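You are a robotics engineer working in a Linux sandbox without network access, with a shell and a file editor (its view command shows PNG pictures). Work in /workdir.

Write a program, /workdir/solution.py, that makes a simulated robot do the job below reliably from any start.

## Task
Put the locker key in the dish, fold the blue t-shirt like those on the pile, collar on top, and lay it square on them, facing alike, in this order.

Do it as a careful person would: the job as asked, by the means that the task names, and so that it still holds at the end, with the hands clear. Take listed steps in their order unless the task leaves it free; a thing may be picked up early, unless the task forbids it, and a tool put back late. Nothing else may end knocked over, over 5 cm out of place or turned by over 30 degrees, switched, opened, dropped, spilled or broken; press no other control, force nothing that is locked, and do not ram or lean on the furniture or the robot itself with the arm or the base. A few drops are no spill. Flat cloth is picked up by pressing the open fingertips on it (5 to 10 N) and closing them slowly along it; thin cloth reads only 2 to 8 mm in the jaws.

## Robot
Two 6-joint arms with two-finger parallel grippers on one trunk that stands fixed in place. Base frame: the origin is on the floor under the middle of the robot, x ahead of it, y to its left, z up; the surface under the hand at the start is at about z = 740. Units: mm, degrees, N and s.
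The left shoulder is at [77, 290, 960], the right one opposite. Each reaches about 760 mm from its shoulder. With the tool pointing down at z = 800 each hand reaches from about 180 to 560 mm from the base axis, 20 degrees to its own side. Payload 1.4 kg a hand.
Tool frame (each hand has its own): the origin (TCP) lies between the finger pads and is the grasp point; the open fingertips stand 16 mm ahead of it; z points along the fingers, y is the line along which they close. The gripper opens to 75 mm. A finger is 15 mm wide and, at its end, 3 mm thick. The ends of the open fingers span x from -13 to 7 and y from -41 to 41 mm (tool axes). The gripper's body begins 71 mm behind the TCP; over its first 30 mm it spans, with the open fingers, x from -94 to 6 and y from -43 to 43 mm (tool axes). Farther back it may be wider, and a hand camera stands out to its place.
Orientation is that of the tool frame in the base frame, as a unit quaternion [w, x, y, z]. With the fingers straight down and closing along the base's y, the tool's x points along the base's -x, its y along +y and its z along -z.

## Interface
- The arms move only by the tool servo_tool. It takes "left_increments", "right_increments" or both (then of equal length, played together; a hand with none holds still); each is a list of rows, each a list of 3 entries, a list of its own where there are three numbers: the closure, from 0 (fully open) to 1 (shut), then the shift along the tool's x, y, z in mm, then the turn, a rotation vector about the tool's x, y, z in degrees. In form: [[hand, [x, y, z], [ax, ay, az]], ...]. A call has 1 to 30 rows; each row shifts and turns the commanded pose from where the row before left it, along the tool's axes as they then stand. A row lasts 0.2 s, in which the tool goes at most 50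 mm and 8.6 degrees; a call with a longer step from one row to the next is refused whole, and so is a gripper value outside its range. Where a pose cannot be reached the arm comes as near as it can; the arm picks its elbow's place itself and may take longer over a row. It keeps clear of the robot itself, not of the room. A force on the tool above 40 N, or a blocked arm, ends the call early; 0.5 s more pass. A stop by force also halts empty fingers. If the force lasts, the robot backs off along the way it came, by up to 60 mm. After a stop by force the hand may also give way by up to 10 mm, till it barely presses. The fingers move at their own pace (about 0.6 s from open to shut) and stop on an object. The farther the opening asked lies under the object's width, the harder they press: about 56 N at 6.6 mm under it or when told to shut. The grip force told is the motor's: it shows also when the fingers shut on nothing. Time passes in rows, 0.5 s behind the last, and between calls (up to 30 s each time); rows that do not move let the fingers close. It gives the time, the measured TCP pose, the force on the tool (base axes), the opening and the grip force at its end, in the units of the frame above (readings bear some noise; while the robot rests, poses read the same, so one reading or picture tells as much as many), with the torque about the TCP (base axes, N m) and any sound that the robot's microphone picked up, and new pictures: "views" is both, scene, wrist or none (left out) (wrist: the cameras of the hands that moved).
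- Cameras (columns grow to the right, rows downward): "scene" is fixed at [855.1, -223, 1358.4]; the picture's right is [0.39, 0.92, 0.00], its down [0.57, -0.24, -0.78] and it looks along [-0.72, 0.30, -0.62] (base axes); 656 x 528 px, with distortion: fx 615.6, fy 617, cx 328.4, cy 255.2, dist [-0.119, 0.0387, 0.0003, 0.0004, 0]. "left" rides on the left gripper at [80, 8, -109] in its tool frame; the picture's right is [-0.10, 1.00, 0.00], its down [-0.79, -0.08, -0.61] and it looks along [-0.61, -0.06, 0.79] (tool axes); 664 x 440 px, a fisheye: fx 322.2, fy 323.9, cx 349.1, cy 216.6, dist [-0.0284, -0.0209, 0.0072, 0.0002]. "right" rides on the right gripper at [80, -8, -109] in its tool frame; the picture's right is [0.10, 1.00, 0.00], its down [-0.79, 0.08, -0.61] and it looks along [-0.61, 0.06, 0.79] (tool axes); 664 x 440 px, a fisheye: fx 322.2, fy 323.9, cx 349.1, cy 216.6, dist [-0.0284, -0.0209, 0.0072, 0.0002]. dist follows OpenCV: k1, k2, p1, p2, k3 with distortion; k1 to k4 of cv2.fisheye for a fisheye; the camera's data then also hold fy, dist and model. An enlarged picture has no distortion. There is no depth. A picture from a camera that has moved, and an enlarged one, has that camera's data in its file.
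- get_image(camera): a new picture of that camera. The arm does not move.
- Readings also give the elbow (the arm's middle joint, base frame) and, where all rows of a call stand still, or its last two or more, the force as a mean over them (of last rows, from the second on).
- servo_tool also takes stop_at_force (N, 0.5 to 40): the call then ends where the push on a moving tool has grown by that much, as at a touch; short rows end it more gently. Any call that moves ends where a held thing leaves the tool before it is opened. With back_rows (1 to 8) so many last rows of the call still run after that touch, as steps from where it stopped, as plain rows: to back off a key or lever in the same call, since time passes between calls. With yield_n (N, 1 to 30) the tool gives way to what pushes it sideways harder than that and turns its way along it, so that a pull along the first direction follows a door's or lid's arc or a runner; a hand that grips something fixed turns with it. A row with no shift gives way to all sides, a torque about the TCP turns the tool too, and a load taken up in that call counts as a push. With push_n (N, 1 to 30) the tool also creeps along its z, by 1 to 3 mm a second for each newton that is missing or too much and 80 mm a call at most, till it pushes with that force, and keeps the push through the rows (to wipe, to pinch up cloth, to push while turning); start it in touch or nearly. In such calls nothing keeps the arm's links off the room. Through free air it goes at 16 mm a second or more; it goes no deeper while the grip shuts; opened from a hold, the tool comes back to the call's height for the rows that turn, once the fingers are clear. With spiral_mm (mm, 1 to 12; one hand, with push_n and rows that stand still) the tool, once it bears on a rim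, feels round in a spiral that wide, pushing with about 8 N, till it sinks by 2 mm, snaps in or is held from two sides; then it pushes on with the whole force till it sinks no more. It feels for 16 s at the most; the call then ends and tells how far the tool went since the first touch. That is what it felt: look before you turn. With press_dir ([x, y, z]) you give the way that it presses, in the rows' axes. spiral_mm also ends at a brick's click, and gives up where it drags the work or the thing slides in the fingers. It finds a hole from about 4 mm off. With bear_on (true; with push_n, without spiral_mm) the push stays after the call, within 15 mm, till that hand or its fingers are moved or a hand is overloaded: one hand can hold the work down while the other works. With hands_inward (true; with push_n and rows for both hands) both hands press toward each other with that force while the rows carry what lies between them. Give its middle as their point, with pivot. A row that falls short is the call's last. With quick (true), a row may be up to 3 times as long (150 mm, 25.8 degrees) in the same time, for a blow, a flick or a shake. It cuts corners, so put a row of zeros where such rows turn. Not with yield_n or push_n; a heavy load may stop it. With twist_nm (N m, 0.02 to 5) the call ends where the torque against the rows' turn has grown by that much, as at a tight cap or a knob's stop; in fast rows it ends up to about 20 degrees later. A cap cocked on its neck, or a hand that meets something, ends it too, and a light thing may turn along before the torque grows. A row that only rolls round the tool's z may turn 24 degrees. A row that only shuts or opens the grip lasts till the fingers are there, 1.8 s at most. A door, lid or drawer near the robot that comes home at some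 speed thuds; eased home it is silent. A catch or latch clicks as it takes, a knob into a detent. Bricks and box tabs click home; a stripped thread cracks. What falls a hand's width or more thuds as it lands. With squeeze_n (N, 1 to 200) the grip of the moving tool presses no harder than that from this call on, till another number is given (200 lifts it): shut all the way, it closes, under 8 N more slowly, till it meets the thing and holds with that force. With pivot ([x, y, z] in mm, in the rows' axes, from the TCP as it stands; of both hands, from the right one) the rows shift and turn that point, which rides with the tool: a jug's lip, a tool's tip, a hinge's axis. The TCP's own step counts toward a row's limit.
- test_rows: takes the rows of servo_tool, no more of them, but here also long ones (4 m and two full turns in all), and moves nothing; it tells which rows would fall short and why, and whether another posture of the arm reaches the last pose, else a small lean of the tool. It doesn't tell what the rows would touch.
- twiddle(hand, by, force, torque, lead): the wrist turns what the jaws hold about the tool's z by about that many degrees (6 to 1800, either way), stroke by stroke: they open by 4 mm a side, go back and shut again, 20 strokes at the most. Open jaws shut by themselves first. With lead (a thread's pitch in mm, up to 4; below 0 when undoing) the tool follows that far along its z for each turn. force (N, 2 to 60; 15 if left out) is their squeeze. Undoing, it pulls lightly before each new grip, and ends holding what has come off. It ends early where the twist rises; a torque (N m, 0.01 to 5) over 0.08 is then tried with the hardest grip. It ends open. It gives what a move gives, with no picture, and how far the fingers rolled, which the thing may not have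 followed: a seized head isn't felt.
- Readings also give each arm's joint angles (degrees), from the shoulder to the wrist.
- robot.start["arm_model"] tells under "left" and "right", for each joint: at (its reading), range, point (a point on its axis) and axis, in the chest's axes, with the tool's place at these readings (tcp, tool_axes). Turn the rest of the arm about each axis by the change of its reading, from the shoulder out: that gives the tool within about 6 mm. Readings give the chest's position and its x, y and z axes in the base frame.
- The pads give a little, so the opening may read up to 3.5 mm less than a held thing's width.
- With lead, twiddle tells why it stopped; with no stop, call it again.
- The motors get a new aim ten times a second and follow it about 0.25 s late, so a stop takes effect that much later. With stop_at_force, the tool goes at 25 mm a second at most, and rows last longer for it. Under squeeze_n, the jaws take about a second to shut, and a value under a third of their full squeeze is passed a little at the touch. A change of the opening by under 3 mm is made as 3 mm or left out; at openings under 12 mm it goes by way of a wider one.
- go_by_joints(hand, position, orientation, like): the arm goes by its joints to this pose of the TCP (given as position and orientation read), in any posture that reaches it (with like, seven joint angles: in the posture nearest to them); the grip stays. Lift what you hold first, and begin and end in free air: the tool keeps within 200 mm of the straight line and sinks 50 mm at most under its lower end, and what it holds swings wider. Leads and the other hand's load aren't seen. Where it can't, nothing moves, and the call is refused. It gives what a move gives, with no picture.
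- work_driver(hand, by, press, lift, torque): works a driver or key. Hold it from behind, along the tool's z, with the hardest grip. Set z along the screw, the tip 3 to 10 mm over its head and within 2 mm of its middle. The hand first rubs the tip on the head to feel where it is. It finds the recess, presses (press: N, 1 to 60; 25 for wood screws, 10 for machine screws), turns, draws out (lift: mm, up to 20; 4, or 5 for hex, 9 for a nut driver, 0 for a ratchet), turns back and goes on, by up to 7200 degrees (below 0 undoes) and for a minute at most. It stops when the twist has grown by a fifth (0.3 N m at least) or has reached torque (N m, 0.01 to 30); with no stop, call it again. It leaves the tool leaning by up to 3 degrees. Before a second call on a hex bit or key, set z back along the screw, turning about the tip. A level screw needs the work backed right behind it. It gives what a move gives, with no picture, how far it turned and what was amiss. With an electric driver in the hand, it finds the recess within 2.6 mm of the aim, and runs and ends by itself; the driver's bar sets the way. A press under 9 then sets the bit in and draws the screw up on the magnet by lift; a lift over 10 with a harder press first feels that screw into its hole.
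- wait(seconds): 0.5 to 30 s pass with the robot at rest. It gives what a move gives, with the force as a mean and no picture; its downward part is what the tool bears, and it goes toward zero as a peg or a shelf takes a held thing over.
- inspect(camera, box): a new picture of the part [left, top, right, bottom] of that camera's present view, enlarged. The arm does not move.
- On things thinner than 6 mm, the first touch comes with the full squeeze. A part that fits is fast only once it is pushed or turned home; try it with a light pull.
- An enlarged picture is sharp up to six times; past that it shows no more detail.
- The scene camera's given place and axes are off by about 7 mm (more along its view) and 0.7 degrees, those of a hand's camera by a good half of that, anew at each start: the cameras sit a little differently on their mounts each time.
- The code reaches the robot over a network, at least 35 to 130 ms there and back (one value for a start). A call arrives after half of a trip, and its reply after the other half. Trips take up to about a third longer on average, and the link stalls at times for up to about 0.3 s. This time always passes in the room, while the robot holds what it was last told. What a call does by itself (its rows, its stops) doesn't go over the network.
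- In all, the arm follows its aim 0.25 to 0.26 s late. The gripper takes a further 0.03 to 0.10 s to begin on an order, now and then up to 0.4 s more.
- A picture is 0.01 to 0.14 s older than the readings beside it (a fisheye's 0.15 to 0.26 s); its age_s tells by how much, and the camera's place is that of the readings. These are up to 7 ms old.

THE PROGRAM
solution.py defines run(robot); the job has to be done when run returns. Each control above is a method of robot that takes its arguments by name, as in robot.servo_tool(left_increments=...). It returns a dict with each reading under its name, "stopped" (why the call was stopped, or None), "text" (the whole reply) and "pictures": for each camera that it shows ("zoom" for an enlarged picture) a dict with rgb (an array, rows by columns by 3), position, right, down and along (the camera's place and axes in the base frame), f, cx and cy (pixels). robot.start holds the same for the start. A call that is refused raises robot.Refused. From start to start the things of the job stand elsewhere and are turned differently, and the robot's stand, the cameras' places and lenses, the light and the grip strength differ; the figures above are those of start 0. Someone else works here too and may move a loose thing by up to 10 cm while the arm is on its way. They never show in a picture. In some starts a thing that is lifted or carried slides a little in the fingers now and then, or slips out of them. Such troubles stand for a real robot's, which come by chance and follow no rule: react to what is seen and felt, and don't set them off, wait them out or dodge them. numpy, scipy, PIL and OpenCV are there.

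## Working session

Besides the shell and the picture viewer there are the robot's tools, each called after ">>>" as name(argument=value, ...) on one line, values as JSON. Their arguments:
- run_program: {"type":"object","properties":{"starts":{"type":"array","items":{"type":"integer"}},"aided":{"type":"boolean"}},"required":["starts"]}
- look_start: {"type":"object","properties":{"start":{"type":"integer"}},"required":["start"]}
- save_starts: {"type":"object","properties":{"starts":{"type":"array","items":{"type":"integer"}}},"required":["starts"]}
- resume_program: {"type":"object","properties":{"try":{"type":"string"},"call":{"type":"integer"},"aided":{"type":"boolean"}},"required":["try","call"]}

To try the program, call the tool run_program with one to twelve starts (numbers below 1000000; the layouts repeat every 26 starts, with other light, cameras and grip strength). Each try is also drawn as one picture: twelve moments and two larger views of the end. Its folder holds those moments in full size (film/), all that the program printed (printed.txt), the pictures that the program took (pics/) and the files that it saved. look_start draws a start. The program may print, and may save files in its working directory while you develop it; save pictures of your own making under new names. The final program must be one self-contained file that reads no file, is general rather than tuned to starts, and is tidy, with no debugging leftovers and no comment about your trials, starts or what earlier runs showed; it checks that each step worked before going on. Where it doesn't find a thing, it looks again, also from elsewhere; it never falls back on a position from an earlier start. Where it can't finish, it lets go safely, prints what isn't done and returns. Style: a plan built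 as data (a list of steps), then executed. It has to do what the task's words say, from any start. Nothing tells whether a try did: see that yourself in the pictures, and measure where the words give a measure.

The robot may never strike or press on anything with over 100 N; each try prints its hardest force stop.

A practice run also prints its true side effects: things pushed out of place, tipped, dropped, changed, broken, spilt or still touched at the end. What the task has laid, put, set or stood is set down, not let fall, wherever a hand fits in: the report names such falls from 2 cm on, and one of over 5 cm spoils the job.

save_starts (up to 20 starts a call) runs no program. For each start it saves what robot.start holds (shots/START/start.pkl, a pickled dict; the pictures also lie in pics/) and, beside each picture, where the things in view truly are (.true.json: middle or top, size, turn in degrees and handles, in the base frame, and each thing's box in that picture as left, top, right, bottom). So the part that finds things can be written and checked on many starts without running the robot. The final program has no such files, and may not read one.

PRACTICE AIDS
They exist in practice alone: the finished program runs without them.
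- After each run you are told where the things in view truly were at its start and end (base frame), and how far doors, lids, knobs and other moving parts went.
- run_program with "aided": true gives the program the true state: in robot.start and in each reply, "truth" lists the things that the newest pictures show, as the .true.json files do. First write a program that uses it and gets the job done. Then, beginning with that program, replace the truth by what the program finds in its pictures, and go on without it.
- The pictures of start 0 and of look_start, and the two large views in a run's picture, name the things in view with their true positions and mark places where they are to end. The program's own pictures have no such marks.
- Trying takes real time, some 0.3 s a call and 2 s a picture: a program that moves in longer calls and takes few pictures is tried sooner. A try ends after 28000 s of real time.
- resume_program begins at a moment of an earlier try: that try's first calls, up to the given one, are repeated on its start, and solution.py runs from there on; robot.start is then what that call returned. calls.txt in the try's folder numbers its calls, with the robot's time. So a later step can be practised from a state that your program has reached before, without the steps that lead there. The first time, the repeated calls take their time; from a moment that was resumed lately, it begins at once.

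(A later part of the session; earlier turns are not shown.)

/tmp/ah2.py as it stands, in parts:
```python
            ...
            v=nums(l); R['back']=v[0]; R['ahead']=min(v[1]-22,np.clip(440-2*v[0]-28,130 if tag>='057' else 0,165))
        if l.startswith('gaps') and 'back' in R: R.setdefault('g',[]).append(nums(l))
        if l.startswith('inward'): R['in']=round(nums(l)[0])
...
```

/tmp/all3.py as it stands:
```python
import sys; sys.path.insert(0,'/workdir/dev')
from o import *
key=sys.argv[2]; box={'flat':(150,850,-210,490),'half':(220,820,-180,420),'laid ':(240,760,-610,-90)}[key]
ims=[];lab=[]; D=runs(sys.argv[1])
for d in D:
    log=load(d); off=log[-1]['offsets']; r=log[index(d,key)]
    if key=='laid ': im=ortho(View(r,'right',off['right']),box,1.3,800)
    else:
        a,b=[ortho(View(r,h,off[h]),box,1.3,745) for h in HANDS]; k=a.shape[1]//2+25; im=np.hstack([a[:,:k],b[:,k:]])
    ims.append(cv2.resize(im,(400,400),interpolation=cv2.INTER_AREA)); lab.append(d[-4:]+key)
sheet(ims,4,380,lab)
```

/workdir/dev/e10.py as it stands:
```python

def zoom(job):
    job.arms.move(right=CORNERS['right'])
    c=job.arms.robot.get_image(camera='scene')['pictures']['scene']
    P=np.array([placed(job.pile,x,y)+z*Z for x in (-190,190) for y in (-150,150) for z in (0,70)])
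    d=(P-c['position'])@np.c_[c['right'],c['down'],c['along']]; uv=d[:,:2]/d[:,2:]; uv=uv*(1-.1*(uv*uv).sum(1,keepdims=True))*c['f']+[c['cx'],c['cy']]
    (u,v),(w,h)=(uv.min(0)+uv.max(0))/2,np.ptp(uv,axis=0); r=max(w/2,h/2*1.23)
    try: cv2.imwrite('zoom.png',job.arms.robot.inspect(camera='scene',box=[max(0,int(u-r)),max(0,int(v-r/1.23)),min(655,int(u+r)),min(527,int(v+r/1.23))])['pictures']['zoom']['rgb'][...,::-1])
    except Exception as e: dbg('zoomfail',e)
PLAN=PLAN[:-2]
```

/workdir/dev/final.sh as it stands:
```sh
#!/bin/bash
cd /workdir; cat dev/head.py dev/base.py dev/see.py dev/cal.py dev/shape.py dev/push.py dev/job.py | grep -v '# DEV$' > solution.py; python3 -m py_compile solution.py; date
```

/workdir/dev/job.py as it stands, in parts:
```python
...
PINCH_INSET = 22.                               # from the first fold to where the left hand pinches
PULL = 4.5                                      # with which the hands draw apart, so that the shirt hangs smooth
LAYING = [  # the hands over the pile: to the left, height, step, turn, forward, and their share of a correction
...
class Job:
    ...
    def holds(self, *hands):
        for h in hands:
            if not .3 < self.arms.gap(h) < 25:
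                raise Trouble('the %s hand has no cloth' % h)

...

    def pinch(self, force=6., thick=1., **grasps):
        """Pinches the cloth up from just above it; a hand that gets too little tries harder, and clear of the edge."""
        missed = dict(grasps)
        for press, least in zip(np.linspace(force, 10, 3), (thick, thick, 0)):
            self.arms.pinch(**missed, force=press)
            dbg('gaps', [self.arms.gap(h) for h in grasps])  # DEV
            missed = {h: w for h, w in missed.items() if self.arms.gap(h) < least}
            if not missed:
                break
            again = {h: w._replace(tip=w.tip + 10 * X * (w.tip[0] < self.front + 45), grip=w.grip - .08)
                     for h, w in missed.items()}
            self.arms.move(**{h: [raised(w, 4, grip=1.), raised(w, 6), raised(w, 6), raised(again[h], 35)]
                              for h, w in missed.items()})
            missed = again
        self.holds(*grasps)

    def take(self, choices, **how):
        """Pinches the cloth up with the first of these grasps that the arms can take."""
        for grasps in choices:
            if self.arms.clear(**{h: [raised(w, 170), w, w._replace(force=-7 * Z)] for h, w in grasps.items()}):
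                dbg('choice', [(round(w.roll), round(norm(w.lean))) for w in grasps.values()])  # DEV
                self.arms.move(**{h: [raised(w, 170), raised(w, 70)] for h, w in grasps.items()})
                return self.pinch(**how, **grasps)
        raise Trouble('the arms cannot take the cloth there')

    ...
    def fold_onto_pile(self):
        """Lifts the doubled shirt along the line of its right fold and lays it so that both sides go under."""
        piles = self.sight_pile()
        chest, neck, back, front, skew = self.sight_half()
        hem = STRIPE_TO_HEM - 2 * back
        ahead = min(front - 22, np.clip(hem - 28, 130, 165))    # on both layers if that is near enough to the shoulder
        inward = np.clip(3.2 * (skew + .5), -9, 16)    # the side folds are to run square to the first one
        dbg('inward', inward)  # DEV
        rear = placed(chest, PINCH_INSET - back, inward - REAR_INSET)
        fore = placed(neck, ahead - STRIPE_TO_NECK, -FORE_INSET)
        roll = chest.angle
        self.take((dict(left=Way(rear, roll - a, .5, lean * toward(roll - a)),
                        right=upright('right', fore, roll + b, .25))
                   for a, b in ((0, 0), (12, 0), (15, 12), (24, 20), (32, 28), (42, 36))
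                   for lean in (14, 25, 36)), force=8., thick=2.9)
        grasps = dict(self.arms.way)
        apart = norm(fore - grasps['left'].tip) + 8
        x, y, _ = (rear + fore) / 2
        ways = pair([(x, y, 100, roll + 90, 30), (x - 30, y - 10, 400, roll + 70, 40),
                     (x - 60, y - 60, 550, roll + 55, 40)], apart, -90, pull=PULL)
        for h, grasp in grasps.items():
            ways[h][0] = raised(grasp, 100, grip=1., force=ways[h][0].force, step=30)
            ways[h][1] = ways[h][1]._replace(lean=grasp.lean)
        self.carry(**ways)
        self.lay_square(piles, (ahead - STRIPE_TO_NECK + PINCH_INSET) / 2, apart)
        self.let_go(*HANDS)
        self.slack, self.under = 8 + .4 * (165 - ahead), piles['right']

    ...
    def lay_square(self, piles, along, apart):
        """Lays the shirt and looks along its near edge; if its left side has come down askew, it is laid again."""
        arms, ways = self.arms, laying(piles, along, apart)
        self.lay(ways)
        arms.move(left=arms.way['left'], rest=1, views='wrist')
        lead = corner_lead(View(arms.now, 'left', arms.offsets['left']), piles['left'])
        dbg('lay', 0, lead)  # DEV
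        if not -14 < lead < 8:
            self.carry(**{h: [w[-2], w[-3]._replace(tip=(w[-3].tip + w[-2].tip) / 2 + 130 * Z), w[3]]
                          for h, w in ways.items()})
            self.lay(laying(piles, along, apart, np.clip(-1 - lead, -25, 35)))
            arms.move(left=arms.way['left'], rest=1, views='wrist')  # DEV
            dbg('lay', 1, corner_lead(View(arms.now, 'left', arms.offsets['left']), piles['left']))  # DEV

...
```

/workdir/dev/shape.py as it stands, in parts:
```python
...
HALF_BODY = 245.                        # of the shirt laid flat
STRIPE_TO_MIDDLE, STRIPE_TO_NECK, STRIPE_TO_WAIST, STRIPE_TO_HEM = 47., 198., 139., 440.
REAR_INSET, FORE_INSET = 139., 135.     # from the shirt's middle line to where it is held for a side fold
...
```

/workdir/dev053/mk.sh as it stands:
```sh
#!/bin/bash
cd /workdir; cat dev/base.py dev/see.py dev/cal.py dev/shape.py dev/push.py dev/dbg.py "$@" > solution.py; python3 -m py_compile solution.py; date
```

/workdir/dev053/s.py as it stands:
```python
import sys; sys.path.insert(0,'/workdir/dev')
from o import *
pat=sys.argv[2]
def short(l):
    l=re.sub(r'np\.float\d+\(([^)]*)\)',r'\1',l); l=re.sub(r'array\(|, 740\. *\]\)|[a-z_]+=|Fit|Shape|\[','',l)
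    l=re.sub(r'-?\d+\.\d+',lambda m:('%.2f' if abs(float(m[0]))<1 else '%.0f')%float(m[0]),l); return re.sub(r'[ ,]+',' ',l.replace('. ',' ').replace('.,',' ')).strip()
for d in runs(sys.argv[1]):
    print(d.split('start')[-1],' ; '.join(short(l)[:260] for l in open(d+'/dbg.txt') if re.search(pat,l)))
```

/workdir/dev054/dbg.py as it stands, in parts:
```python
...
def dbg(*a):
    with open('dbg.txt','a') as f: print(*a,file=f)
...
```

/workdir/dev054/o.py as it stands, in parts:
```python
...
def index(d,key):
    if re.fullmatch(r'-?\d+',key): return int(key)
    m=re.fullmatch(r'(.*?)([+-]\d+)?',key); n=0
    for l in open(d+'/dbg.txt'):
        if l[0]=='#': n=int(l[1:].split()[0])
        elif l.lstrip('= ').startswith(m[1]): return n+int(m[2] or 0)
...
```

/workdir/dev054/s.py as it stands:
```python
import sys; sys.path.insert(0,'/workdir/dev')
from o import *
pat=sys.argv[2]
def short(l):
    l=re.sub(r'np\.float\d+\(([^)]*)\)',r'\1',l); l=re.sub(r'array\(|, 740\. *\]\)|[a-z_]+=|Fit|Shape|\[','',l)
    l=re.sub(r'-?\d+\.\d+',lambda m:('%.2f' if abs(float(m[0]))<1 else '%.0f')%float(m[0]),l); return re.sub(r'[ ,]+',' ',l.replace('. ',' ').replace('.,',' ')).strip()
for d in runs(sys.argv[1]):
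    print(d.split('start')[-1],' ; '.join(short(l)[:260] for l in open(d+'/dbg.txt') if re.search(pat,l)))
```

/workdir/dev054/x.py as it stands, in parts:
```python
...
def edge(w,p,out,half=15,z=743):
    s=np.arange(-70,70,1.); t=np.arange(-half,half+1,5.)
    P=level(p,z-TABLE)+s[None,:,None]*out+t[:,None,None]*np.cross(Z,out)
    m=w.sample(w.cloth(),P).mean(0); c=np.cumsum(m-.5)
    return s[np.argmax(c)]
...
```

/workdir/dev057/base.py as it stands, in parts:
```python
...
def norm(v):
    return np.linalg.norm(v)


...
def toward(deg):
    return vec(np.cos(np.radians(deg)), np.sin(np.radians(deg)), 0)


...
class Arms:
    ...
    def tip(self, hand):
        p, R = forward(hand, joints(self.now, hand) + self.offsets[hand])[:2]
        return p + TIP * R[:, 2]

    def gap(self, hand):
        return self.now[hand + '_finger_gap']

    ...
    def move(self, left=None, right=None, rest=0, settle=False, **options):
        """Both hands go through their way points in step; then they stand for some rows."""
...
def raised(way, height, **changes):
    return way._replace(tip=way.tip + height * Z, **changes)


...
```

```bash
cd /workdir; python3 /tmp/ah2.py 052 053 054 055 056 057 058 2>&1 | cut -c1-200
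```

```text
058t1304 dL -292 dR -359 hem 163,128,-169 box -133,-144 back 143 ahead 130 margin -2 in -7 g 2.0,3.7 3.5,3.7 [3.4] shear -119 neck 156,10
058t1322 dL -116 dR  -21 hem 143,117,-211 box -140,-143 back 158 ahead 130 margin -13 in 16 g 2.2,3.4 6.5,3.4 [3.4] shear -18 neck 153,7
055t1259 dL -106 dR  -18 hem 167,146,-195 box -140,-133 back 138 ahead 136 margin 10 in 9 g 2.0,7.2 [3.5] shear -4 neck 150,-3
055t1255 dL  -98 dR  -38 hem 155,140,-245 box -124,-143 back 141 ahead 130 margin 10 in 13 g 8.0,5.9 [3.5] shear -20 neck 137,5
055t1256 dL  -82 dR    5 hem 201,154,-167 box -116,-128 back 121 ahead 165 margin -11 in -3 g 1.2,5.6 [3.4] shear -12 neck 157,-6
054t1263 dL  -75 dR  -12 hem 142,145,-211 box -142,-139 back 139 ahead 134 margin 11 in -4 g 4.2,8.0 [4.2] shear -24 neck 158,-8
055t1261 dL  -69 dR  -16 hem 162,143,-230 box -132,-148 back 144 ahead 124 margin 19 in 15 g 2.0,4.0 [3.6] shear 3 neck 163,0
056t1287 dL  -59 dR   36 hem 108,43,-234 box -136,-166 back 163 ahead 86 margin -43 in 16 g 2.8,7.1 4.9,3.9 [3.5] shear -64 neck 140,58
055t1266 dL  -56 dR  -22 hem 146,163,-199 box -144,-138 back 128 ahead 156 margin 7 in -8 g 4.3,4.5 [3.9] shear 11 neck 157,-19
054t1257 dL  -48 dR   20 hem 196,142,-191 box -113,-147 back 121 ahead 165 margin -23 in -9 g 3.2,7.2 [3.8] shear -10 neck 154,-8
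054t1254 dL  -47 dR   -6 hem 170,146,-174 box -125,-133 back 136 ahead 139 margin 7 in 5 g 2.2,4.5 [4.2] shear -2 neck 158,5
058t1300 dL  -46 dR   -7 hem 105,121,-213 box -148,-157 back 144 ahead 130 margin -9 in 0 g 3.1,3.9 [3.6] shear -17 neck 153,-4
054t1268 dL  -44 dR   -2 hem 214,158,-262 box -119,-139 back 134 ahead 144 margin 14 in 16 g 6.8,8.1 [4.7] shear -6 neck 145,-3
052t1264 dL  -43 dR    2 hem 184,147,-218 box -113,-137 back 130 ahead 151 margin -4 in 15 g 3.3,5.5 [4.6] shear -1 neck 148,-3
057t1293 dL  -43 dR   12 hem 160,117,-176 box -121,-146 back 140 ahead 131 margin -14 in 8 g 2.2,5.6 8.2,5.6 [5.0] shear -15 neck 131,0
055t1257 dL  -41 dR  -12 hem 193,171,-223 box -118,-137 back 122 ahead 164 margin 7 in -9 g 2.4,7.0 [5.8] shear -14 neck 151,0
053t1257 dL  -40 dR  -20 hem 170,183,-204 box -131,-129 back 119 ahead 165 margin 18 in -14 g 2.2,5.4 [4.9] shear -56 neck 145,7
057t1295 dL  -40 dR  -13 hem 137,124,-225 box -144,-148 back 145 ahead 130 margin -6 in 12 g 2.1,5.9 3.2,5.9 [3.7] shear -11 neck 154,-1
052t1255 dL  -38 dR  -16 hem 141,133,-222 box -142,-136 back 142 ahead 128 margin 5 in 8 g 2.1,4.2 [3.8] shear -2 neck 148,8
052t1261 dL  -35 dR    1 hem 194,134,-211 box -116,-141 back 142 ahead 128 margin 6 in 16 g 4.8,4.9 [4.0] shear 3 neck 147,9
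053t1251 dL  -35 dR   27 hem 185,105,-212 box -111,-155 back 140 ahead 131 margin -26 in 16 g 3.4,4.9 [4.6] shear -4 neck 153,1
058t1319 dL  -34 dR   25 hem 116,100,-163 box -143,-135 back 146 ahead 130 margin -30 in -3 g 2.1,5.9 4.9,5.9 [5.6] shear 9 neck 164,-7
052t1265 dL  -30 dR  -16 hem 206,200,-231 box -109,-128 back 115 ahead 165 margin 35 in -1 g 3.0,8.4 [7.2] shear -7 neck 148,6
054t1261 dL  -28 dR  -11 hem 122,150,-206 box -149,-147 back 149 ahead 114 margin 36 in 1 g 2.0,3.9 [3.6] shear -34 neck 166,2
055t1268 dL  -26 dR  -40 hem 201,162,-220 box -112,-119 back 131 ahead 150 margin 12 in 6 g 1.9,6.5 [4.3] shear -1 neck 144,-4
054t1262 dL  -25 dR   33 hem 218,120,-233 box -108,-148 back 137 ahead 138 margin -18 in 16 g 4.0,7.9 [4.6] shear 5 neck 156,8
056t1281 dL  -25 dR    0 hem 184,165,-234 box -130,-142 back 130 ahead 152 margin 13 in 13 g 5.9,7.6 [6.6] shear -13 neck 149,3
052t1260 dL  -24 dR   12 hem 194,153,-169 box -119,-118 back 132 ahead 147 margin 6 in 8 g 1.9,7.7 [4.2] shear -9 neck 146,-6
053t1269 dL  -24 dR    2 hem 159,145,-179 box -126,-141 back 134 ahead 143 margin 2 in 16 g 2.1,6.8 [4.2] shear 9 neck 164,-9
053t1273 dL  -23 dR  -28 hem 185,197,-161 box -117,-111 back 107 ahead 165 margin 32 in -14 g 2.2,7.0 [6.2] shear 6 neck 153,-12
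053t1272 dL  -21 dR  -22 hem 174,194,-207 box -118,-131 back 128 ahead 155 margin 39 in 8 g 2.2,5.9 [5.3] shear -8 neck 153,-2
058t1325 dL  -21 dR  -15 hem 206,188,-249 box -124,-127 back 121 ahead 165 margin 23 in 8 g 2.6,6.4 1.9,6.4 4.8,6.4 [4.8] shear 4 neck 155,-11
055t1273 dL  -18 dR  -39 hem 167,202,-189 box -135,-127 back 113 ahead 165 margin 37 in -9 g 0.0,6.7 1.9,6.7 [4.6] shear 4 neck 155,-8
056t1285 dL  -17 dR   -7 hem 170,160,-223 box -118,-143 back 137 ahead 137 margin 23 in -1 g 2.0,7.8 4.0,4.5 [4.0] shear 8 neck 160,-4
058t1307 dL  -16 dR  -21 hem 116,158,-185 box -151,-125 back 137 ahead 138 margin 20 in -8 g 2.6,3.7 5.5,3.7 [3.3] shear 22 neck 165,-11
052t1276 dL  -14 dR   20 hem 189,110,-220 box -116,-141 back 143 ahead 126 margin -16 in 15 g 3.9,5.0 [4.7] shear 0 neck 148,-2
054t1270 dL  -14 dR  -23 hem 172,160,-134 box -131,-124 back 125 ahead 162 margin -2 in 4 g 1.9,8.1 [4.7] shear 9 neck 158,-3
053t1249 dL  -12 dR  -42 hem 172,145,-245 box -126,-152 back 139 ahead 134 margin 11 in 7 g 3.0,5.8 [5.2] shear -18 neck 152,-1
058t1301 dL  -12 dR   -4 hem 139,125,-210 box -154,-120 back 134 ahead 144 margin -19 in 1 g 2.8,6.3 3.5,6.3 [5.9] shear 27 neck 157,-8
057t1313 dL  -10 dR    5 hem 118,111,-193 box -151,-144 back 146 ahead 130 margin -19 in -3 g 1.9,6.9 6.5,6.8 [3.9] shear -13 neck 154,2
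052t1253 dL   -8 dR   -2 hem 204,172,-224 box -109,-139 back 127 ahead 157 margin 15 in -3 g 2.3,4.2 [3.8] shear -6 neck 158,6
052t1267 dL   -8 dR    9 hem 156,67,-185 box -132,-151 back 158 ahead 95 margin -28 in 13 g 1.6,7.1 [4.0] shear 7 neck 133,25
052t1256 dL   -7 dR    6 hem 217,158,-231 box -108,-146 back 127 ahead 157 margin 1 in 0 g 2.0,5.2 [4.8] shear 21 neck 157,-2
056t1277 dL   -7 dR   14 hem 165,141,-220 box -130,-156 back 136 ahead 139 margin 2 in -9 g 3.9,7.4 [4.7] shear -3 neck 161,-14
056t1280 dL   -7 dR    7 hem 158,138,-218 box -138,-146 back 140 ahead 131 margin 7 in 9 g 4.0,6.1 [4.4] shear 24 neck 146,-3
052t1259 dL   -5 dR  -10 hem 161,140,-214 box -127,-138 back 146 ahead 119 margin 21 in 16 g 3.5,7.2 [4.3] shear 14 neck 148,-3
054t1274 dL   -5 dR   18 hem 183,125,-222 box -129,-141 back 134 ahead 143 margin -18 in 11 g 4.4,8.1 [4.8] shear -4 neck 159,-12
055t1253 dL   -5 dR    9 hem 160,164,-195 box -133,-137 back 129 ahead 154 margin 10 in -9 g 2.5,4.8 [4.0] shear 2 neck 167,-9
056t1279 dL   -5 dR    8 hem 154,143,-229 box -138,-152 back 140 ahead 131 margin 12 in 1 g 2.8,6.1 3.4,6.1 [5.3] shear -3 neck 149,-5
058t1302 dL   -5 dR  -11 hem 170,188,-175 box -121,-133 back 118 ahead 165 margin 23 in -6 g 4.9,5.6 [4.2] shear -3 neck 161,0
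057t1290 dL   -4 dR  -17 hem 109,145,-215 box -160,-131 back 142 ahead 130 margin 15 in 0 g 1.9,2.7 5.7,4.9 [4.2] shear -21 neck 148,-6
054t1273 dL   -3 dR  -28 hem 82,207,-114 box -147,-61 back 112 ahead 165 margin 42 in -9 g 1.9,3.8 [3.6] shear -29 neck 158,-10
056t1283 dL   -3 dR   16 hem 197,144,-245 box -120,-145 back 131 ahead 149 margin -5 in 8 g 2.7,6.4 5.0,6.4 [4.3] shear 19 neck 157,-15
057t1297 dL   -3 dR   -8 hem 198,156,-226 box -113,-140 back 134 ahead 143 margin 13 in 0 g 2.0,5.2 3.8,5.2 [4.6] shear 14 neck 163,-10
054t1258 dL   -2 dR    3 hem 166,157,-208 box -134,-138 back 136 ahead 140 margin 17 in 4 g 2.1,4.2 [3.7] shear -3 neck 159,-8
055t1264 dL   -1 dR  -17 hem 189,183,-229 box -128,-125 back 125 ahead 161 margin 22 in 13 g 2.0,8.6 [4.6] shear 22 neck 150,-12
057t1294 dL   -1 dR  -11 hem 176,146,-216 box -125,-136 back 134 ahead 144 margin 2 in 4 g 2.8,8.1 5.6,7.8 [4.3] shear 8 neck 152,-3
057t1298 dL   -1 dR   -2 hem 151,148,-214 box -139,-142 back 141 ahead 130 margin 18 in 6 g 2.5,7.9 2.3,7.9 6.5,7.9 [4.5] shear 0 neck 157,8
052t1266 dL    0 dR  -29 hem 195,206,-223 box -117,-122 back 117 ahead 165 margin 41 in 8 g 2.5,8.2 [3.8] shear 19 neck 156,-19
056t1284 dL    0 dR   -8 hem 159,129,-169 box -137,-136 back 135 ahead 141 margin -12 in -7 g 1.8,4.9 3.1,4.9 [4.2] shear 5 neck 153,0
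057t1299 dL    0 dR  -30 hem 162,174,-239 box -136,-125 back 136 ahead 139 margin 35 in 16 g 1.9,6.0 6.0,6.0 [4.7] shear 3 neck 146,-26
054t1252 dL    1 dR   19 hem 150,160,-199 box -134,-134 back 133 ahead 146 margin 14 in -9 g 2.5,7.3 [6.2] shear -7 neck 173,-1
056t1278 dL    1 dR   22 hem 206,113,-225 box -105,-163 back 142 ahead 128 margin -15 in 16 g 2.0,5.9 8.1,5.9 [5.2] shear 23 neck 158,-2
053t1256 dL    2 dR   -2 hem 177,142,-146 box -122,-122 back 129 ahead 153 margin -11 in -13 g 2.0,5.6 [5.0] shear 13 neck 164,-12
055t1263 dL    2 dR   -3 hem 164,141,-237 box -129,-152 back 134 ahead 143 margin -2 in 3 g 1.5,4.9 [4.6] shear 21 neck 159,-5
056t1282 dL    3 dR   19 hem 168,84,-193 box -126,-152 back 147 ahead 118 margin -34 in 13 g 2.8,6.7 3.7,6.7 [4.7] shear -7 neck 158,5
054t1276 dL    5 dR   29 hem 178,121,-184 box -120,-141 back 137 ahead 137 margin -16 in 16 g 2.1,4.7 [4.4] shear -7 neck 165,-6
057t1291 dL    5 dR    3 hem 175,145,-217 box -123,-138 back 141 ahead 130 margin 15 in 3 g 6.2,8.4 [4.7] shear 25 neck 157,-12
053t1266 dL    6 dR  -24 hem 151,208,-191 box -141,-124 back 120 ahead 165 margin 43 in -14 g 2.2,5.0 [4.6] shear -3 neck 169,-5
057t1292 dL    7 dR   10 hem 178,139,-238 box -132,-148 back 135 ahead 141 margin -2 in 4 g 4.2,7.5 [7.2] shear 20 neck 164,-9
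058t1316 dL    7 dR   -6 hem 147,139,-231 box -141,-134 back 144 ahead 130 margin 9 in 4 g 2.2,5.0 5.4,5.0 [4.3] shear 7 neck 153,-11
058t1323 dL    7 dR   26 hem 164,137,-222 box -140,-152 back 140 ahead 132 margin 5 in 9 g 2.8,7.6 4.2,7.6 [3.6] shear 15 neck 170,-19
055t1252 dL    8 dR    6 hem 165,153,-206 box -132,-145 back 136 ahead 140 margin 13 in -9 g 2.0,6.7 [4.8] shear -5 neck 173,-5
058t1321 dL    8 dR  -17 hem 103,143,-209 box -150,-149 back 147 ahead 130 margin 13 in -3 g 3.4,7.4 [4.4] shear 12 neck 141,-6
053t1271 dL   10 dR   51 hem 184,105,-164 box -122,-138 back 131 ahead 149 margin -44 in 9 g 2.3,6.0 [4.9] shear 15 neck 160,-5
056t1288 dL   10 dR    6 hem 172,122,-212 box -119,-142 back 142 ahead 127 margin -5 in 9 g 2.2,8.4 4.8,8.4 [5.0] shear 11 neck 159,-8
053t1261 dL   14 dR  -25 hem 145,117,-232 box -142,-154 back 152 ahead 108 margin 9 in 6 g 4.7,6.1 [5.2] shear -5 neck 156,-2
058t1339 dL   15 dR  -11 hem 147,162,-221 box -134,-140 back 135 ahead 141 margin 21 in -1 g 3.4,7.8 [6.5] shear -2 neck 162,-2
053t1267 dL   18 dR   24 hem 177,126,-194 box -130,-129 back 131 ahead 150 margin -24 in 9 g 1.6,6.2 [5.0] shear 14 neck 151,-2
057t1296 dL   18 dR  -17 hem 141,146,-215 box -137,-143 back 131 ahead 149 margin -3 in -6 g 3.0,5.1 [4.8] shear 13 neck 149,-9
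053t1254 dL   20 dR  -23 hem 155,188,-215 box -138,-123 back 131 ahead 149 margin 39 in -3 g 5.0,5.3 [4.8] shear 7 neck 161,-13
057t1289 dL   21 dR  -14 hem 168,154,-234 box -126,-147 back 146 ahead 130 margin 24 in 8 g 1.9,6.3 3.4,6.3 [4.8] shear 24 neck 164,-15
052t1254 dL   22 dR   -7 hem 190,157,-200 box -123,-127 back 133 ahead 145 margin 12 in 16 g 2.0,5.3 [5.0] shear 30 neck 159,-28
056t1286 dL   39 dR  -23 hem 126,162,-199 box -148,-135 back 141 ahead 130 margin 32 in -9 g 2.0,5.9 3.0,5.9 [5.6] shear -1 neck 162,-9
```

```bash
cd /workdir; rm -rf dev058; mkdir dev058; cp dev/*.py dev058/; python3 - <<'E'
import re
s=open('dev/job.py').read()
old=s[s.index("    def pinch(self, force=6., thick=1., **grasps):"):s.index("    def take(self, choices, **how):")]
new='''    def pinch(self, force=6., layers=ONE_LAYER, **grasps):
        """Pinches the cloth up from just above it; a hand that gets too little tries harder, and clear of the edge."""
        missed = dict(grasps)
        for press in np.linspace(force, 10, 3):
            self.arms.pinch(**missed, force=press)
            dbg('gaps', [self.arms.gap(h) for h in grasps])  # DEV
            missed = {h: w for h, w in missed.items() if self.arms.gap(h) < layers[h].gap}
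            if not missed or press == 10:
                break
            ways = {}
            for h, w in missed.items():
                shift = 10 * X * (w.tip[0] < self.front + 45) - layers[h].retreat * toward(w.roll)
                missed[h] = w._replace(tip=w.tip + shift, grip=w.grip - .08)
                ways[h] = [raised(w, 4, grip=1.), raised(w, 6), raised(w, 6), raised(missed[h], 35)]
            self.arms.move(**ways)
        self.holds(*grasps)

'''
s=s.replace(old,new)
s=s.replace('''PULL = 4.5 ''','''Hold = namedtuple('Hold', 'gap retreat')        # the least gap of a good pinch; how far back a new one is tried
ONE_LAYER = dict(left=Hold(1., 0.), right=Hold(1., 0.))
TWO_LAYERS = dict(left=Hold(2.9, 0.), right=Hold(4.15, 9.))
PULL = 4.5 ''')
s=s.replace("np.clip(hem - 28, 130, 165))","np.clip(hem - 41, 114, 160))")
s=s.replace("force=8., thick=2.9)","force=8., layers=TWO_LAYERS)")
s=s.replace('''        grasps = dict(self.arms.way)
        apart = norm(fore - grasps['left'].tip) + 8
''','''        grasps = dict(self.arms.way)
        ahead, fore = ahead + (grasps['right'].tip - fore) @ toward(roll), grasps['right'].tip
        dbg('ahead', ahead)  # DEV
        apart = norm(fore - grasps['left'].tip) + 8
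''')
s=s.replace("if not -14 < lead < 8:","if not -15 < lead < 12:")
open('dev/job.py','w').write(s)
s=open('dev/shape.py').read()
s=s.replace("47., 198., 139., 440.","47., 198., 134., 440.")
open('dev/shape.py','w').write(s)
E
sed -i "s/        if l.startswith('gaps') and 'back' in R/        if l.startswith('ahead'): R['ahead']=nums(l)[0]\n&/" /tmp/ah2.py
bash dev/mk.sh dev/job.py dev/e10.py; python3 dev/fake.py none "0,290,(560,-440,5)" 2>&1 | tail -5; grep -n "STRIPE_TO_WAIST" dev054/shape.py dev056/shape.py dev057/shape.py; cat dev/en.py
```

```text
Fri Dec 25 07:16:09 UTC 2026
Done.
== 0 290 (560, -440, 5) 291.2 96
== fetch_pile drag [-126.   90.  119.]
== fetch_pile drag [111. -90. 119.]
== fetch_pile drag [-126.  150.   86.]
dev054/shape.py:10:STRIPE_TO_MIDDLE, STRIPE_TO_NECK, STRIPE_TO_WAIST, STRIPE_TO_HEM = 47., 198., 133., 440.
dev056/shape.py:10:STRIPE_TO_MIDDLE, STRIPE_TO_NECK, STRIPE_TO_WAIST, STRIPE_TO_HEM = 47., 198., 139., 440.
dev057/shape.py:10:STRIPE_TO_MIDDLE, STRIPE_TO_NECK, STRIPE_TO_WAIST, STRIPE_TO_HEM = 47., 198., 139., 440.
import sys; sys.path.insert(0,'/workdir/dev')
from tr import *
for d in runs(sys.argv[1]):
    log=load(d); name=d.split('start')[-1]; n=len(log)-1
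    ks=[k for k in range(n,0,-1) if sum(t['name'].startswith('folded') and t['centre'][2]>760 for t in log[k].get('truth',[]))]
    k=ks[0]; t=shirt(log,k); pile=upper(log,k)
    lo=[x for r in log[::-1] for x in r.get('truth',[]) if x['name'].startswith('folded') and x['centre'][2]<760][0]
    print(name,'end',n-k,j([loc(pile,p)[:2] for p in t['corners']]),'| neck',j(loc(pile,t['neck'])),'| top',int(t['top_z']-779),'lower',j(loc(pile,lo['centre'])[:2]),round(wrap(lo['yaw']+90-pile.angle,180)))
```

>>> run_program(starts=[1340,1341,1342,1343,1344,1345,1346,1347,1348,1349,1350,1351], aided=true)

```text
start 1340: the program ran to its end; ended at 273 s after 93 calls; force stops 0; side effects: crew pile was pushed out of place; picture: runs/059_start1340/film.png
truly, at the start (base frame, mm): locker key middle [284.0, -292.0, 748.0], turned 101.0 degrees; dish top [279.0, 343.0, 744.0], turned -88.0 degrees; blue t-shirt middle [417.0, -84.0, 755.0], its own corners (two of the hem, then the upper outer ends) [[598.0, 204.0, 742.0], [237.0, 176.0, 742.0], [322.0, -88.0, 741.0], [511.0, -69.0, 741.0]], the middle of its top edge [403.0, -171.0, 772.0], 39% lying open; dish middle [279.0, 343.0, 752.0], turned -88.0 degrees
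truly, at the end (base frame, mm): locker key middle [274.0, 472.0, 752.0], turned -121.0 degrees; dish top [279.0, 473.0, 744.0], turned -87.0 degrees; blue t-shirt middle [521.0, -344.0, 790.0], its own corners (two of the hem, then the upper outer ends) [[622.0, -469.0, 781.0], [519.0, -473.0, 781.0], [566.0, -369.0, 784.0], [502.0, -383.0, 780.0]], the middle of its top edge [587.0, -523.0, 781.0], 31% lying open
Done.

start 1341: the program ran to its end; ended at 268 s after 87 calls; force stops 0; side effects: crew pile was pushed out of place; picture: runs/059_start1341/film.png
truly, at the start (base frame, mm): locker key middle [269.0, -183.0, 748.0], turned 41.0 degrees; dish top [319.0, 377.0, 744.0], turned -122.0 degrees; blue t-shirt middle [417.0, 16.0, 755.0], its own corners (two of the hem, then the upper outer ends) [[598.0, 304.0, 742.0], [237.0, 276.0, 742.0], [322.0, 12.0, 741.0], [511.0, 31.0, 741.0]], the middle of its top edge [403.0, -71.0, 772.0], 39% lying open; dish middle [319.0, 377.0, 752.0], turned -122.0 degrees; folded blue t-shirt middle [488.0, -429.0, 769.0], turned -73.0 degrees; folded blue t-shirt middle [503.0, -432.0, 749.0], turned -75.0 degrees
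truly, at the end (base frame, mm): locker key middle [314.0, 485.0, 752.0], turned 154.0 degrees; dish top [319.0, 483.0, 744.0], turned -122.0 degrees; blue t-shirt middle [504.0, -346.0, 791.0], its own corners (two of the hem, then the upper outer ends) [[611.0, -455.0, 781.0], [507.0, -482.0, 781.0], [568.0, -376.0, 787.0], [510.0, -392.0, 780.0]], the middle of its top edge [566.0, -528.0, 781.0], 31% lying open
Done.

start 1342: the program ran to its end; ended at 275 s after 94 calls; force stops 0; side effects: crew pile was pushed out of place; picture: runs/059_start1342/film.png
truly, at the start (base frame, mm): locker key middle [367.0, -302.0, 748.0], turned 67.0 degrees; dish top [380.0, 266.0, 744.0], turned -117.0 degrees; blue t-shirt middle [467.0, -84.0, 755.0], its own corners (two of the hem, then the upper outer ends) [[648.0, 204.0, 742.0], [287.0, 176.0, 742.0], [372.0, -88.0, 741.0], [561.0, -69.0, 741.0]], the middle of its top edge [453.0, -171.0, 772.0], 39% lying open; dish middle [380.0, 266.0, 752.0], turned -117.0 degrees; folded blue t-shirt middle [476.0, -539.0, 769.0], turned -88.0 degrees; folded blue t-shirt middle [494.0, -545.0, 749.0], turned -91.0 degrees
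truly, at the end (base frame, mm): locker key middle [373.0, 481.0, 752.0], turned 143.0 degrees; dish top [374.0, 484.0, 744.0], turned -116.0 degrees; blue t-shirt middle [495.0, -341.0, 791.0], its own corners (two of the hem, then the upper outer ends) [[565.0, -428.0, 786.0], [427.0, -465.0, 803.0], [520.0, -369.0, 797.0], [512.0, -400.0, 780.0]], the middle of its top edge [576.0, -485.0, 782.0], 31% lying open
Done.

start 1343: the program ran to its end; ended at 275 s after 89 calls; force stops 0; side effects: crew pile was pushed out of place; picture: runs/059_start1343/film.png
truly, at the start (base frame, mm): locker key middle [405.0, -176.0, 748.0], turned 88.0 degrees; dish top [511.0, 437.0, 744.0], turned -70.0 degrees; blue t-shirt middle [517.0, 16.0, 755.0], its own corners (two of the hem, then the upper outer ends) [[698.0, 304.0, 742.0], [337.0, 276.0, 742.0], [422.0, 12.0, 741.0], [611.0, 31.0, 741.0]], the middle of its top edge [503.0, -71.0, 772.0], 39% lying open; dish middle [511.0, 437.0, 752.0], turned -70.0 degrees
truly, at the end (base frame, mm): locker key middle [499.0, 452.0, 752.0], turned -178.0 degrees; dish top [509.0, 462.0, 744.0], turned -68.0 degrees; blue t-shirt middle [501.0, -347.0, 791.0], its own corners (two of the hem, then the upper outer ends) [[629.0, -488.0, 781.0], [498.0, -513.0, 781.0], [519.0, -358.0, 784.0], [474.0, -393.0, 780.0]], the middle of its top edge [575.0, -492.0, 786.0], 29% lying open
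Done.

start 1344: the program ran to its end; ended at 274 s after 91 calls; force stops 0; side effects: crew pile was pushed out of place; picture: runs/059_start1344/film.png
truly, at the start (base frame, mm): locker key middle [302.0, -183.0, 748.0], turned 50.0 degrees; dish top [321.0, 424.0, 744.0], turned -95.0 degrees; blue t-shirt middle [467.0, 16.0, 755.0], its own corners (two of the hem, then the upper outer ends) [[648.0, 304.0, 742.0], [287.0, 276.0, 742.0], [372.0, 12.0, 741.0], [561.0, 31.0, 741.0]], the middle of its top edge [453.0, -71.0, 772.0], 39% lying open; dish middle [321.0, 424.0, 752.0], turned -95.0 degrees
truly, at the end (base frame, mm): locker key middle [319.0, 480.0, 752.0], turned 163.0 degrees; dish top [319.0, 478.0, 744.0], turned -96.0 degrees; blue t-shirt middle [505.0, -338.0, 791.0], its own corners (two of the hem, then the upper outer ends) [[587.0, -451.0, 781.0], [449.0, -464.0, 792.0], [535.0, -362.0, 788.0], [505.0, -419.0, 780.0]], the middle of its top edge [576.0, -513.0, 781.0], 31% lying open
Done.

start 1345: the program ran to its end; ended at 315 s after 98 calls; force stops 0; side effects: crew pile was pushed out of place; picture: runs/059_start1345/film.png
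truly, at the start (base frame, mm): locker key middle [304.0, -68.0, 748.0], turned 62.0 degrees; dish top [342.0, 449.0, 744.0], turned -121.0 degrees; blue t-shirt middle [467.0, 66.0, 755.0], its own corners (two of the hem, then the upper outer ends) [[648.0, 354.0, 742.0], [287.0, 326.0, 742.0], [372.0, 62.0, 741.0], [561.0, 81.0, 741.0]], the middle of its top edge [453.0, -21.0, 772.0], 39% lying open; dish middle [342.0, 449.0, 752.0], turned -121.0 degrees
truly, at the end (base frame, mm): locker key middle [340.0, 479.0, 752.0], turned 170.0 degrees; dish top [340.0, 482.0, 744.0], turned -119.0 degrees; blue t-shirt middle [487.0, -358.0, 792.0], its own corners (two of the hem, then the upper outer ends) [[629.0, -453.0, 781.0], [486.0, -448.0, 792.0], [550.0, -400.0, 787.0], [505.0, -421.0, 780.0]], the middle of its top edge [571.0, -509.0, 781.0], 30% lying open
Done.

start 1346: the program ran to its end; ended at 265 s after 86 calls; force stops 0; side effects: crew pile was pushed out of place; picture: runs/059_start1346/film.png
truly, at the start (base frame, mm): locker key middle [343.0, -171.0, 748.0], turned 64.0 degrees; dish top [427.0, 377.0, 744.0], turned -120.0 degrees; blue t-shirt middle [517.0, 16.0, 755.0], its own corners (two of the hem, then the upper outer ends) [[698.0, 304.0, 742.0], [337.0, 276.0, 742.0], [422.0, 12.0, 741.0], [611.0, 31.0, 741.0]], the middle of its top edge [503.0, -71.0, 772.0], 39% lying open; dish middle [427.0, 377.0, 752.0], turned -120.0 degrees; folded blue t-shirt middle [553.0, -434.0, 769.0], turned -80.0 degrees
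truly, at the end (base frame, mm): locker key middle [427.0, 489.0, 752.0], turned 149.0 degrees; dish top [427.0, 489.0, 744.0], turned -120.0 degrees; blue t-shirt middle [472.0, -356.0, 792.0], its own corners (two of the hem, then the upper outer ends) [[591.0, -489.0, 781.0], [460.0, -501.0, 781.0], [506.0, -379.0, 787.0], [462.0, -412.0, 780.0]], the middle of its top edge [537.0, -515.0, 781.0], 29% lying open
Done.

start 1347: the program ran to its end; ended at 250 s after 84 calls; force stops 0; side effects: crew pile was pushed out of place; picture: runs/059_start1347/film.png
truly, at the start (base frame, mm): locker key middle [289.0, -116.0, 748.0], turned 91.0 degrees; dish top [354.0, 405.0, 744.0], turned -62.0 degrees; blue t-shirt middle [417.0, 16.0, 755.0], its own corners (two of the hem, then the upper outer ends) [[598.0, 304.0, 742.0], [237.0, 276.0, 742.0], [322.0, 12.0, 741.0], [511.0, 31.0, 741.0]], the middle of its top edge [403.0, -71.0, 772.0], 39% lying open; folded blue t-shirt middle [410.0, -438.0, 769.0], turned -88.0 degrees; folded blue t-shirt middle [427.0, -443.0, 749.0], turned -90.0 degrees; dish middle [354.0, 405.0, 752.0], turned -62.0 degrees
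truly, at the end (base frame, mm): locker key middle [347.0, 484.0, 752.0], turned 172.0 degrees; dish top [350.0, 482.0, 744.0], turned -63.0 degrees; blue t-shirt middle [524.0, -350.0, 791.0], its own corners (two of the hem, then the upper outer ends) [[600.0, -466.0, 781.0], [500.0, -494.0, 781.0], [556.0, -377.0, 793.0], [518.0, -433.0, 780.0]], the middle of its top edge [600.0, -517.0, 781.0], 30% lying open
Done.

start 1348: the program ran to its end; ended at 301 s after 96 calls; force stops 0; side effects: crew pile was pushed out of place; picture: runs/059_start1348/film.png
truly, at the start (base frame, mm): locker key middle [291.0, -192.0, 748.0], turned 66.0 degrees; dish top [380.0, 447.0, 744.0], turned -77.0 degrees; blue t-shirt middle [467.0, 16.0, 755.0], its own corners (two of the hem, then the upper outer ends) [[648.0, 304.0, 742.0], [287.0, 276.0, 742.0], [372.0, 12.0, 741.0], [561.0, 31.0, 741.0]], the middle of its top edge [453.0, -71.0, 772.0], 39% lying open; dish middle [380.0, 447.0, 752.0], turned -77.0 degrees; folded blue t-shirt middle [472.0, -413.0, 769.0], turned -95.0 degrees; folded blue t-shirt middle [488.0, -428.0, 749.0], turned -97.0 degrees
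truly, at the end (base frame, mm): locker key middle [373.0, 486.0, 752.0], turned 161.0 degrees; dish top [380.0, 482.0, 744.0], turned -78.0 degrees; blue t-shirt middle [508.0, -317.0, 793.0], its own corners (two of the hem, then the upper outer ends) [[540.0, -409.0, 781.0], [521.0, -445.0, 783.0], [571.0, -361.0, 793.0], [528.0, -378.0, 786.0]], the middle of its top edge [587.0, -502.0, 781.0], 29% lying open
Done.

start 1349: the program ran to its end; ended at 274 s after 90 calls; force stops 0; side effects: crew pile was pushed out of place; picture: runs/059_start1349/film.png
truly, at the start (base frame, mm): locker key middle [374.0, -274.0, 748.0], turned 87.0 degrees; dish top [371.0, 250.0, 744.0], turned -88.0 degrees; blue t-shirt middle [517.0, -84.0, 755.0], its own corners (two of the hem, then the upper outer ends) [[698.0, 204.0, 742.0], [337.0, 176.0, 742.0], [422.0, -88.0, 741.0], [611.0, -69.0, 741.0]], the middle of its top edge [503.0, -171.0, 772.0], 39% lying open; dish middle [371.0, 250.0, 752.0], turned -88.0 degrees
truly, at the end (base frame, mm): locker key middle [373.0, 475.0, 752.0], turned 135.0 degrees; dish top [373.0, 474.0, 744.0], turned -88.0 degrees; blue t-shirt middle [503.0, -340.0, 791.0], its own corners (two of the hem, then the upper outer ends) [[599.0, -471.0, 781.0], [448.0, -459.0, 796.0], [533.0, -362.0, 790.0], [501.0, -386.0, 780.0]], the middle of its top edge [570.0, -519.0, 781.0], 30% lying open
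Done.

start 1350: the program ran to its end; ended at 304 s after 100 calls; force stops 0; side effects: crew pile was pushed out of place; picture: runs/059_start1350/film.png
truly, at the start (base frame, mm): locker key middle [328.0, -306.0, 748.0], turned 100.0 degrees; dish top [479.0, 326.0, 744.0], turned -75.0 degrees; blue t-shirt middle [467.0, -84.0, 755.0], its own corners (two of the hem, then the upper outer ends) [[648.0, 204.0, 742.0], [287.0, 176.0, 742.0], [372.0, -88.0, 741.0], [561.0, -69.0, 741.0]], the middle of its top edge [453.0, -171.0, 772.0], 39% lying open; dish middle [479.0, 326.0, 752.0], turned -75.0 degrees
truly, at the end (base frame, mm): locker key middle [481.0, 483.0, 752.0], turned -131.0 degrees; dish top [481.0, 484.0, 744.0], turned -75.0 degrees; blue t-shirt middle [500.0, -346.0, 792.0], its own corners (two of the hem, then the upper outer ends) [[619.0, -477.0, 781.0], [466.0, -455.0, 798.0], [519.0, -433.0, 781.0], [486.0, -364.0, 780.0]], the middle of its top edge [587.0, -503.0, 781.0], 30% lying open
Done.

start 1351: the program ran to its end; ended at 287 s after 97 calls; force stops 0; side effects: crew pile was pushed out of place; picture: runs/059_start1351/film.png
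truly, at the start (base frame, mm): locker key middle [364.0, -252.0, 748.0], turned 86.0 degrees; dish top [462.0, 310.0, 744.0], turned -61.0 degrees; blue t-shirt middle [517.0, -84.0, 755.0], its own corners (two of the hem, then the upper outer ends) [[698.0, 204.0, 742.0], [337.0, 176.0, 742.0], [422.0, -88.0, 741.0], [611.0, -69.0, 741.0]], the middle of its top edge [503.0, -171.0, 772.0], 39% lying open; dish middle [462.0, 310.0, 752.0], turned -61.0 degrees; folded blue t-shirt middle [523.0, -555.0, 769.0], turned -93.0 degrees; folded blue t-shirt middle [539.0, -567.0, 749.0], turned -96.0 degrees
truly, at the end (base frame, mm): locker key middle [462.0, 491.0, 752.0], turned 150.0 degrees; dish top [463.0, 491.0, 744.0], turned -60.0 degrees; blue t-shirt middle [473.0, -323.0, 792.0], its own corners (two of the hem, then the upper outer ends) [[525.0, -418.0, 782.0], [489.0, -456.0, 782.0], [523.0, -371.0, 799.0], [463.0, -379.0, 784.0]], the middle of its top edge [559.0, -496.0, 781.0], 31% lying open
Done.
```

```bash
cd /workdir; python3 /tmp/ah2.py 059 | cut -c1-200; python3 dev/tr.py 059 f | grep 'laid '; python3 dev/s.py 059 'TROUBLE|^lay '; python3 /tmp/all3.py 059 'laid '
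```

```text
059t1351 dL  -74 dR  -41 hem 180,163,-233 box -119,-137 back 137 ahead 125 margin 38 in 7 g 1.9,6.8 3.7,6.8 [4.0] shear -16 neck 139,2
059t1348 dL  -59 dR  -34 hem 167,162,-221 box -129,-139 back 139 ahead 121 margin 41 in 16 g 1.9,7.5 6.1,7.5 [4.1] shear -2 neck 146,-18
059t1349 dL  -19 dR   11 hem 192,98,-155 box -111,-146 back 145 ahead 114 margin -16 in 16 g 3.5,8.0 [7.0] shear 19 neck 155,-4
059t1350 dL    1 dR  -23 hem 190,127,-224 box -124,-143 back 143 ahead 114 margin 13 in 16 g 2.2,6.6 5.3,6.6 [4.8] shear 1 neck 148,7
059t1343 dL    2 dR  -16 hem 214,190,-237 box -111,-132 back 110 ahead 160 margin 30 in -9 g 3.0,4.3 [3.9] shear 11 neck 149,-8
059t1340 dL    4 dR   16 hem 175,129,-235 box -124,-146 back 135 ahead 128 margin 1 in 1 g 2.5,8.3 3.2,8.3 [5.0] shear 24 neck 166,-6
059t1347 dL    4 dR  -17 hem 158,157,-216 box -138,-144 back 134 ahead 131 margin 26 in -1 g 2.4,6.3 3.3,6.3 [4.8] shear 14 neck 158,-13
059t1341 dL    7 dR  -21 hem 155,163,-248 box -144,-129 back 146 ahead 114 margin 49 in 16 g 2.0,6.9 5.9,6.9 [6.3] shear 12 neck 149,-13
059t1346 dL   12 dR  -22 hem 189,177,-241 box -127,-135 back 126 ahead 147 margin 30 in 5 g 2.6,5.0 4.4,5.0 [4.4] shear 19 neck 156,-11
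059t1345 dL   15 dR  -39 hem 159,141,-231 box -136,-138 back 142 ahead 104 margin 36 in 16 g 2.2,3.2 6.1,6.1 [5.4] shear 12 neck 137,-12
059t1344 dL   28 dR  -22 hem 141,143,-134 box -151,-143 back 136 ahead 126 margin 17 in -9 g 4.0,7.8 [6.2] shear 22 neck 165,-10
059t1342 dL   98 dR  -12 hem 36,115,-162 box -169,-130 back 153 ahead 114 margin 1 in -7 g 1.8,7.0 2.9,7.0 [6.5] shear 7 neck 143,0
1340 laid -162,147 -183,-129 148,-151 152,131 | neck 175,-7,41 | top 37 hem 138,103
1341 laid -175,142 -187,-127 182,-96 143,148 | neck 168,-16,41 | top 43 hem 121,102
1342 laid -180,130 -187,-152 148,-127 171,142 | neck 149,2,42 | top 43 hem 94,64
1343 laid -158,139 -169,-127 148,-133 177,129 | neck 151,-8,46 | top 43 hem 174,132
1344 laid -161,142 -165,-148 144,-151 176,127 | neck 179,-11,41 | top 47 hem 128,81
1345 laid -168,132 -180,-153 142,-138 145,140 | neck 155,-8,41 | top 45 hem 135,61
1346 laid -154,140 -172,-143 134,-146 162,132 | neck 160,-12,41 | top 40 hem 159,115
1347 laid -163,135 -179,-128 133,-153 165,139 | neck 166,-11,41 | top 44 hem 121,99
1348 laid -172,118 -183,-126 135,-144 150,123 | neck 170,-15,41 | top 45 hem 66,89
1349 laid -173,136 -189,-132 138,-138 144,132 | neck 167,-3,41 | top 50 hem 132,69
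1350 laid -169,144 -179,-127 132,-138 157,137 | neck 159,6,41 | top 49 hem 149,63
1351 laid -194,129 -179,-154 132,-144 128,140 | neck 150,2,41 | top 45 hem 65,84
1340 lay 0 2
1341 lay 0 -14
1342 lay 0 -11
1343 lay 0 36 ; lay 1 10
1344 lay 0 -24 ; lay 1 6
1345 lay 0 1
1346 lay 0 10
1347 lay 0 0.00
1348 lay 0 -26 ; lay 1 -5
1349 lay 0 -11
1350 lay 0 -7
1351 lay 0 -8
```

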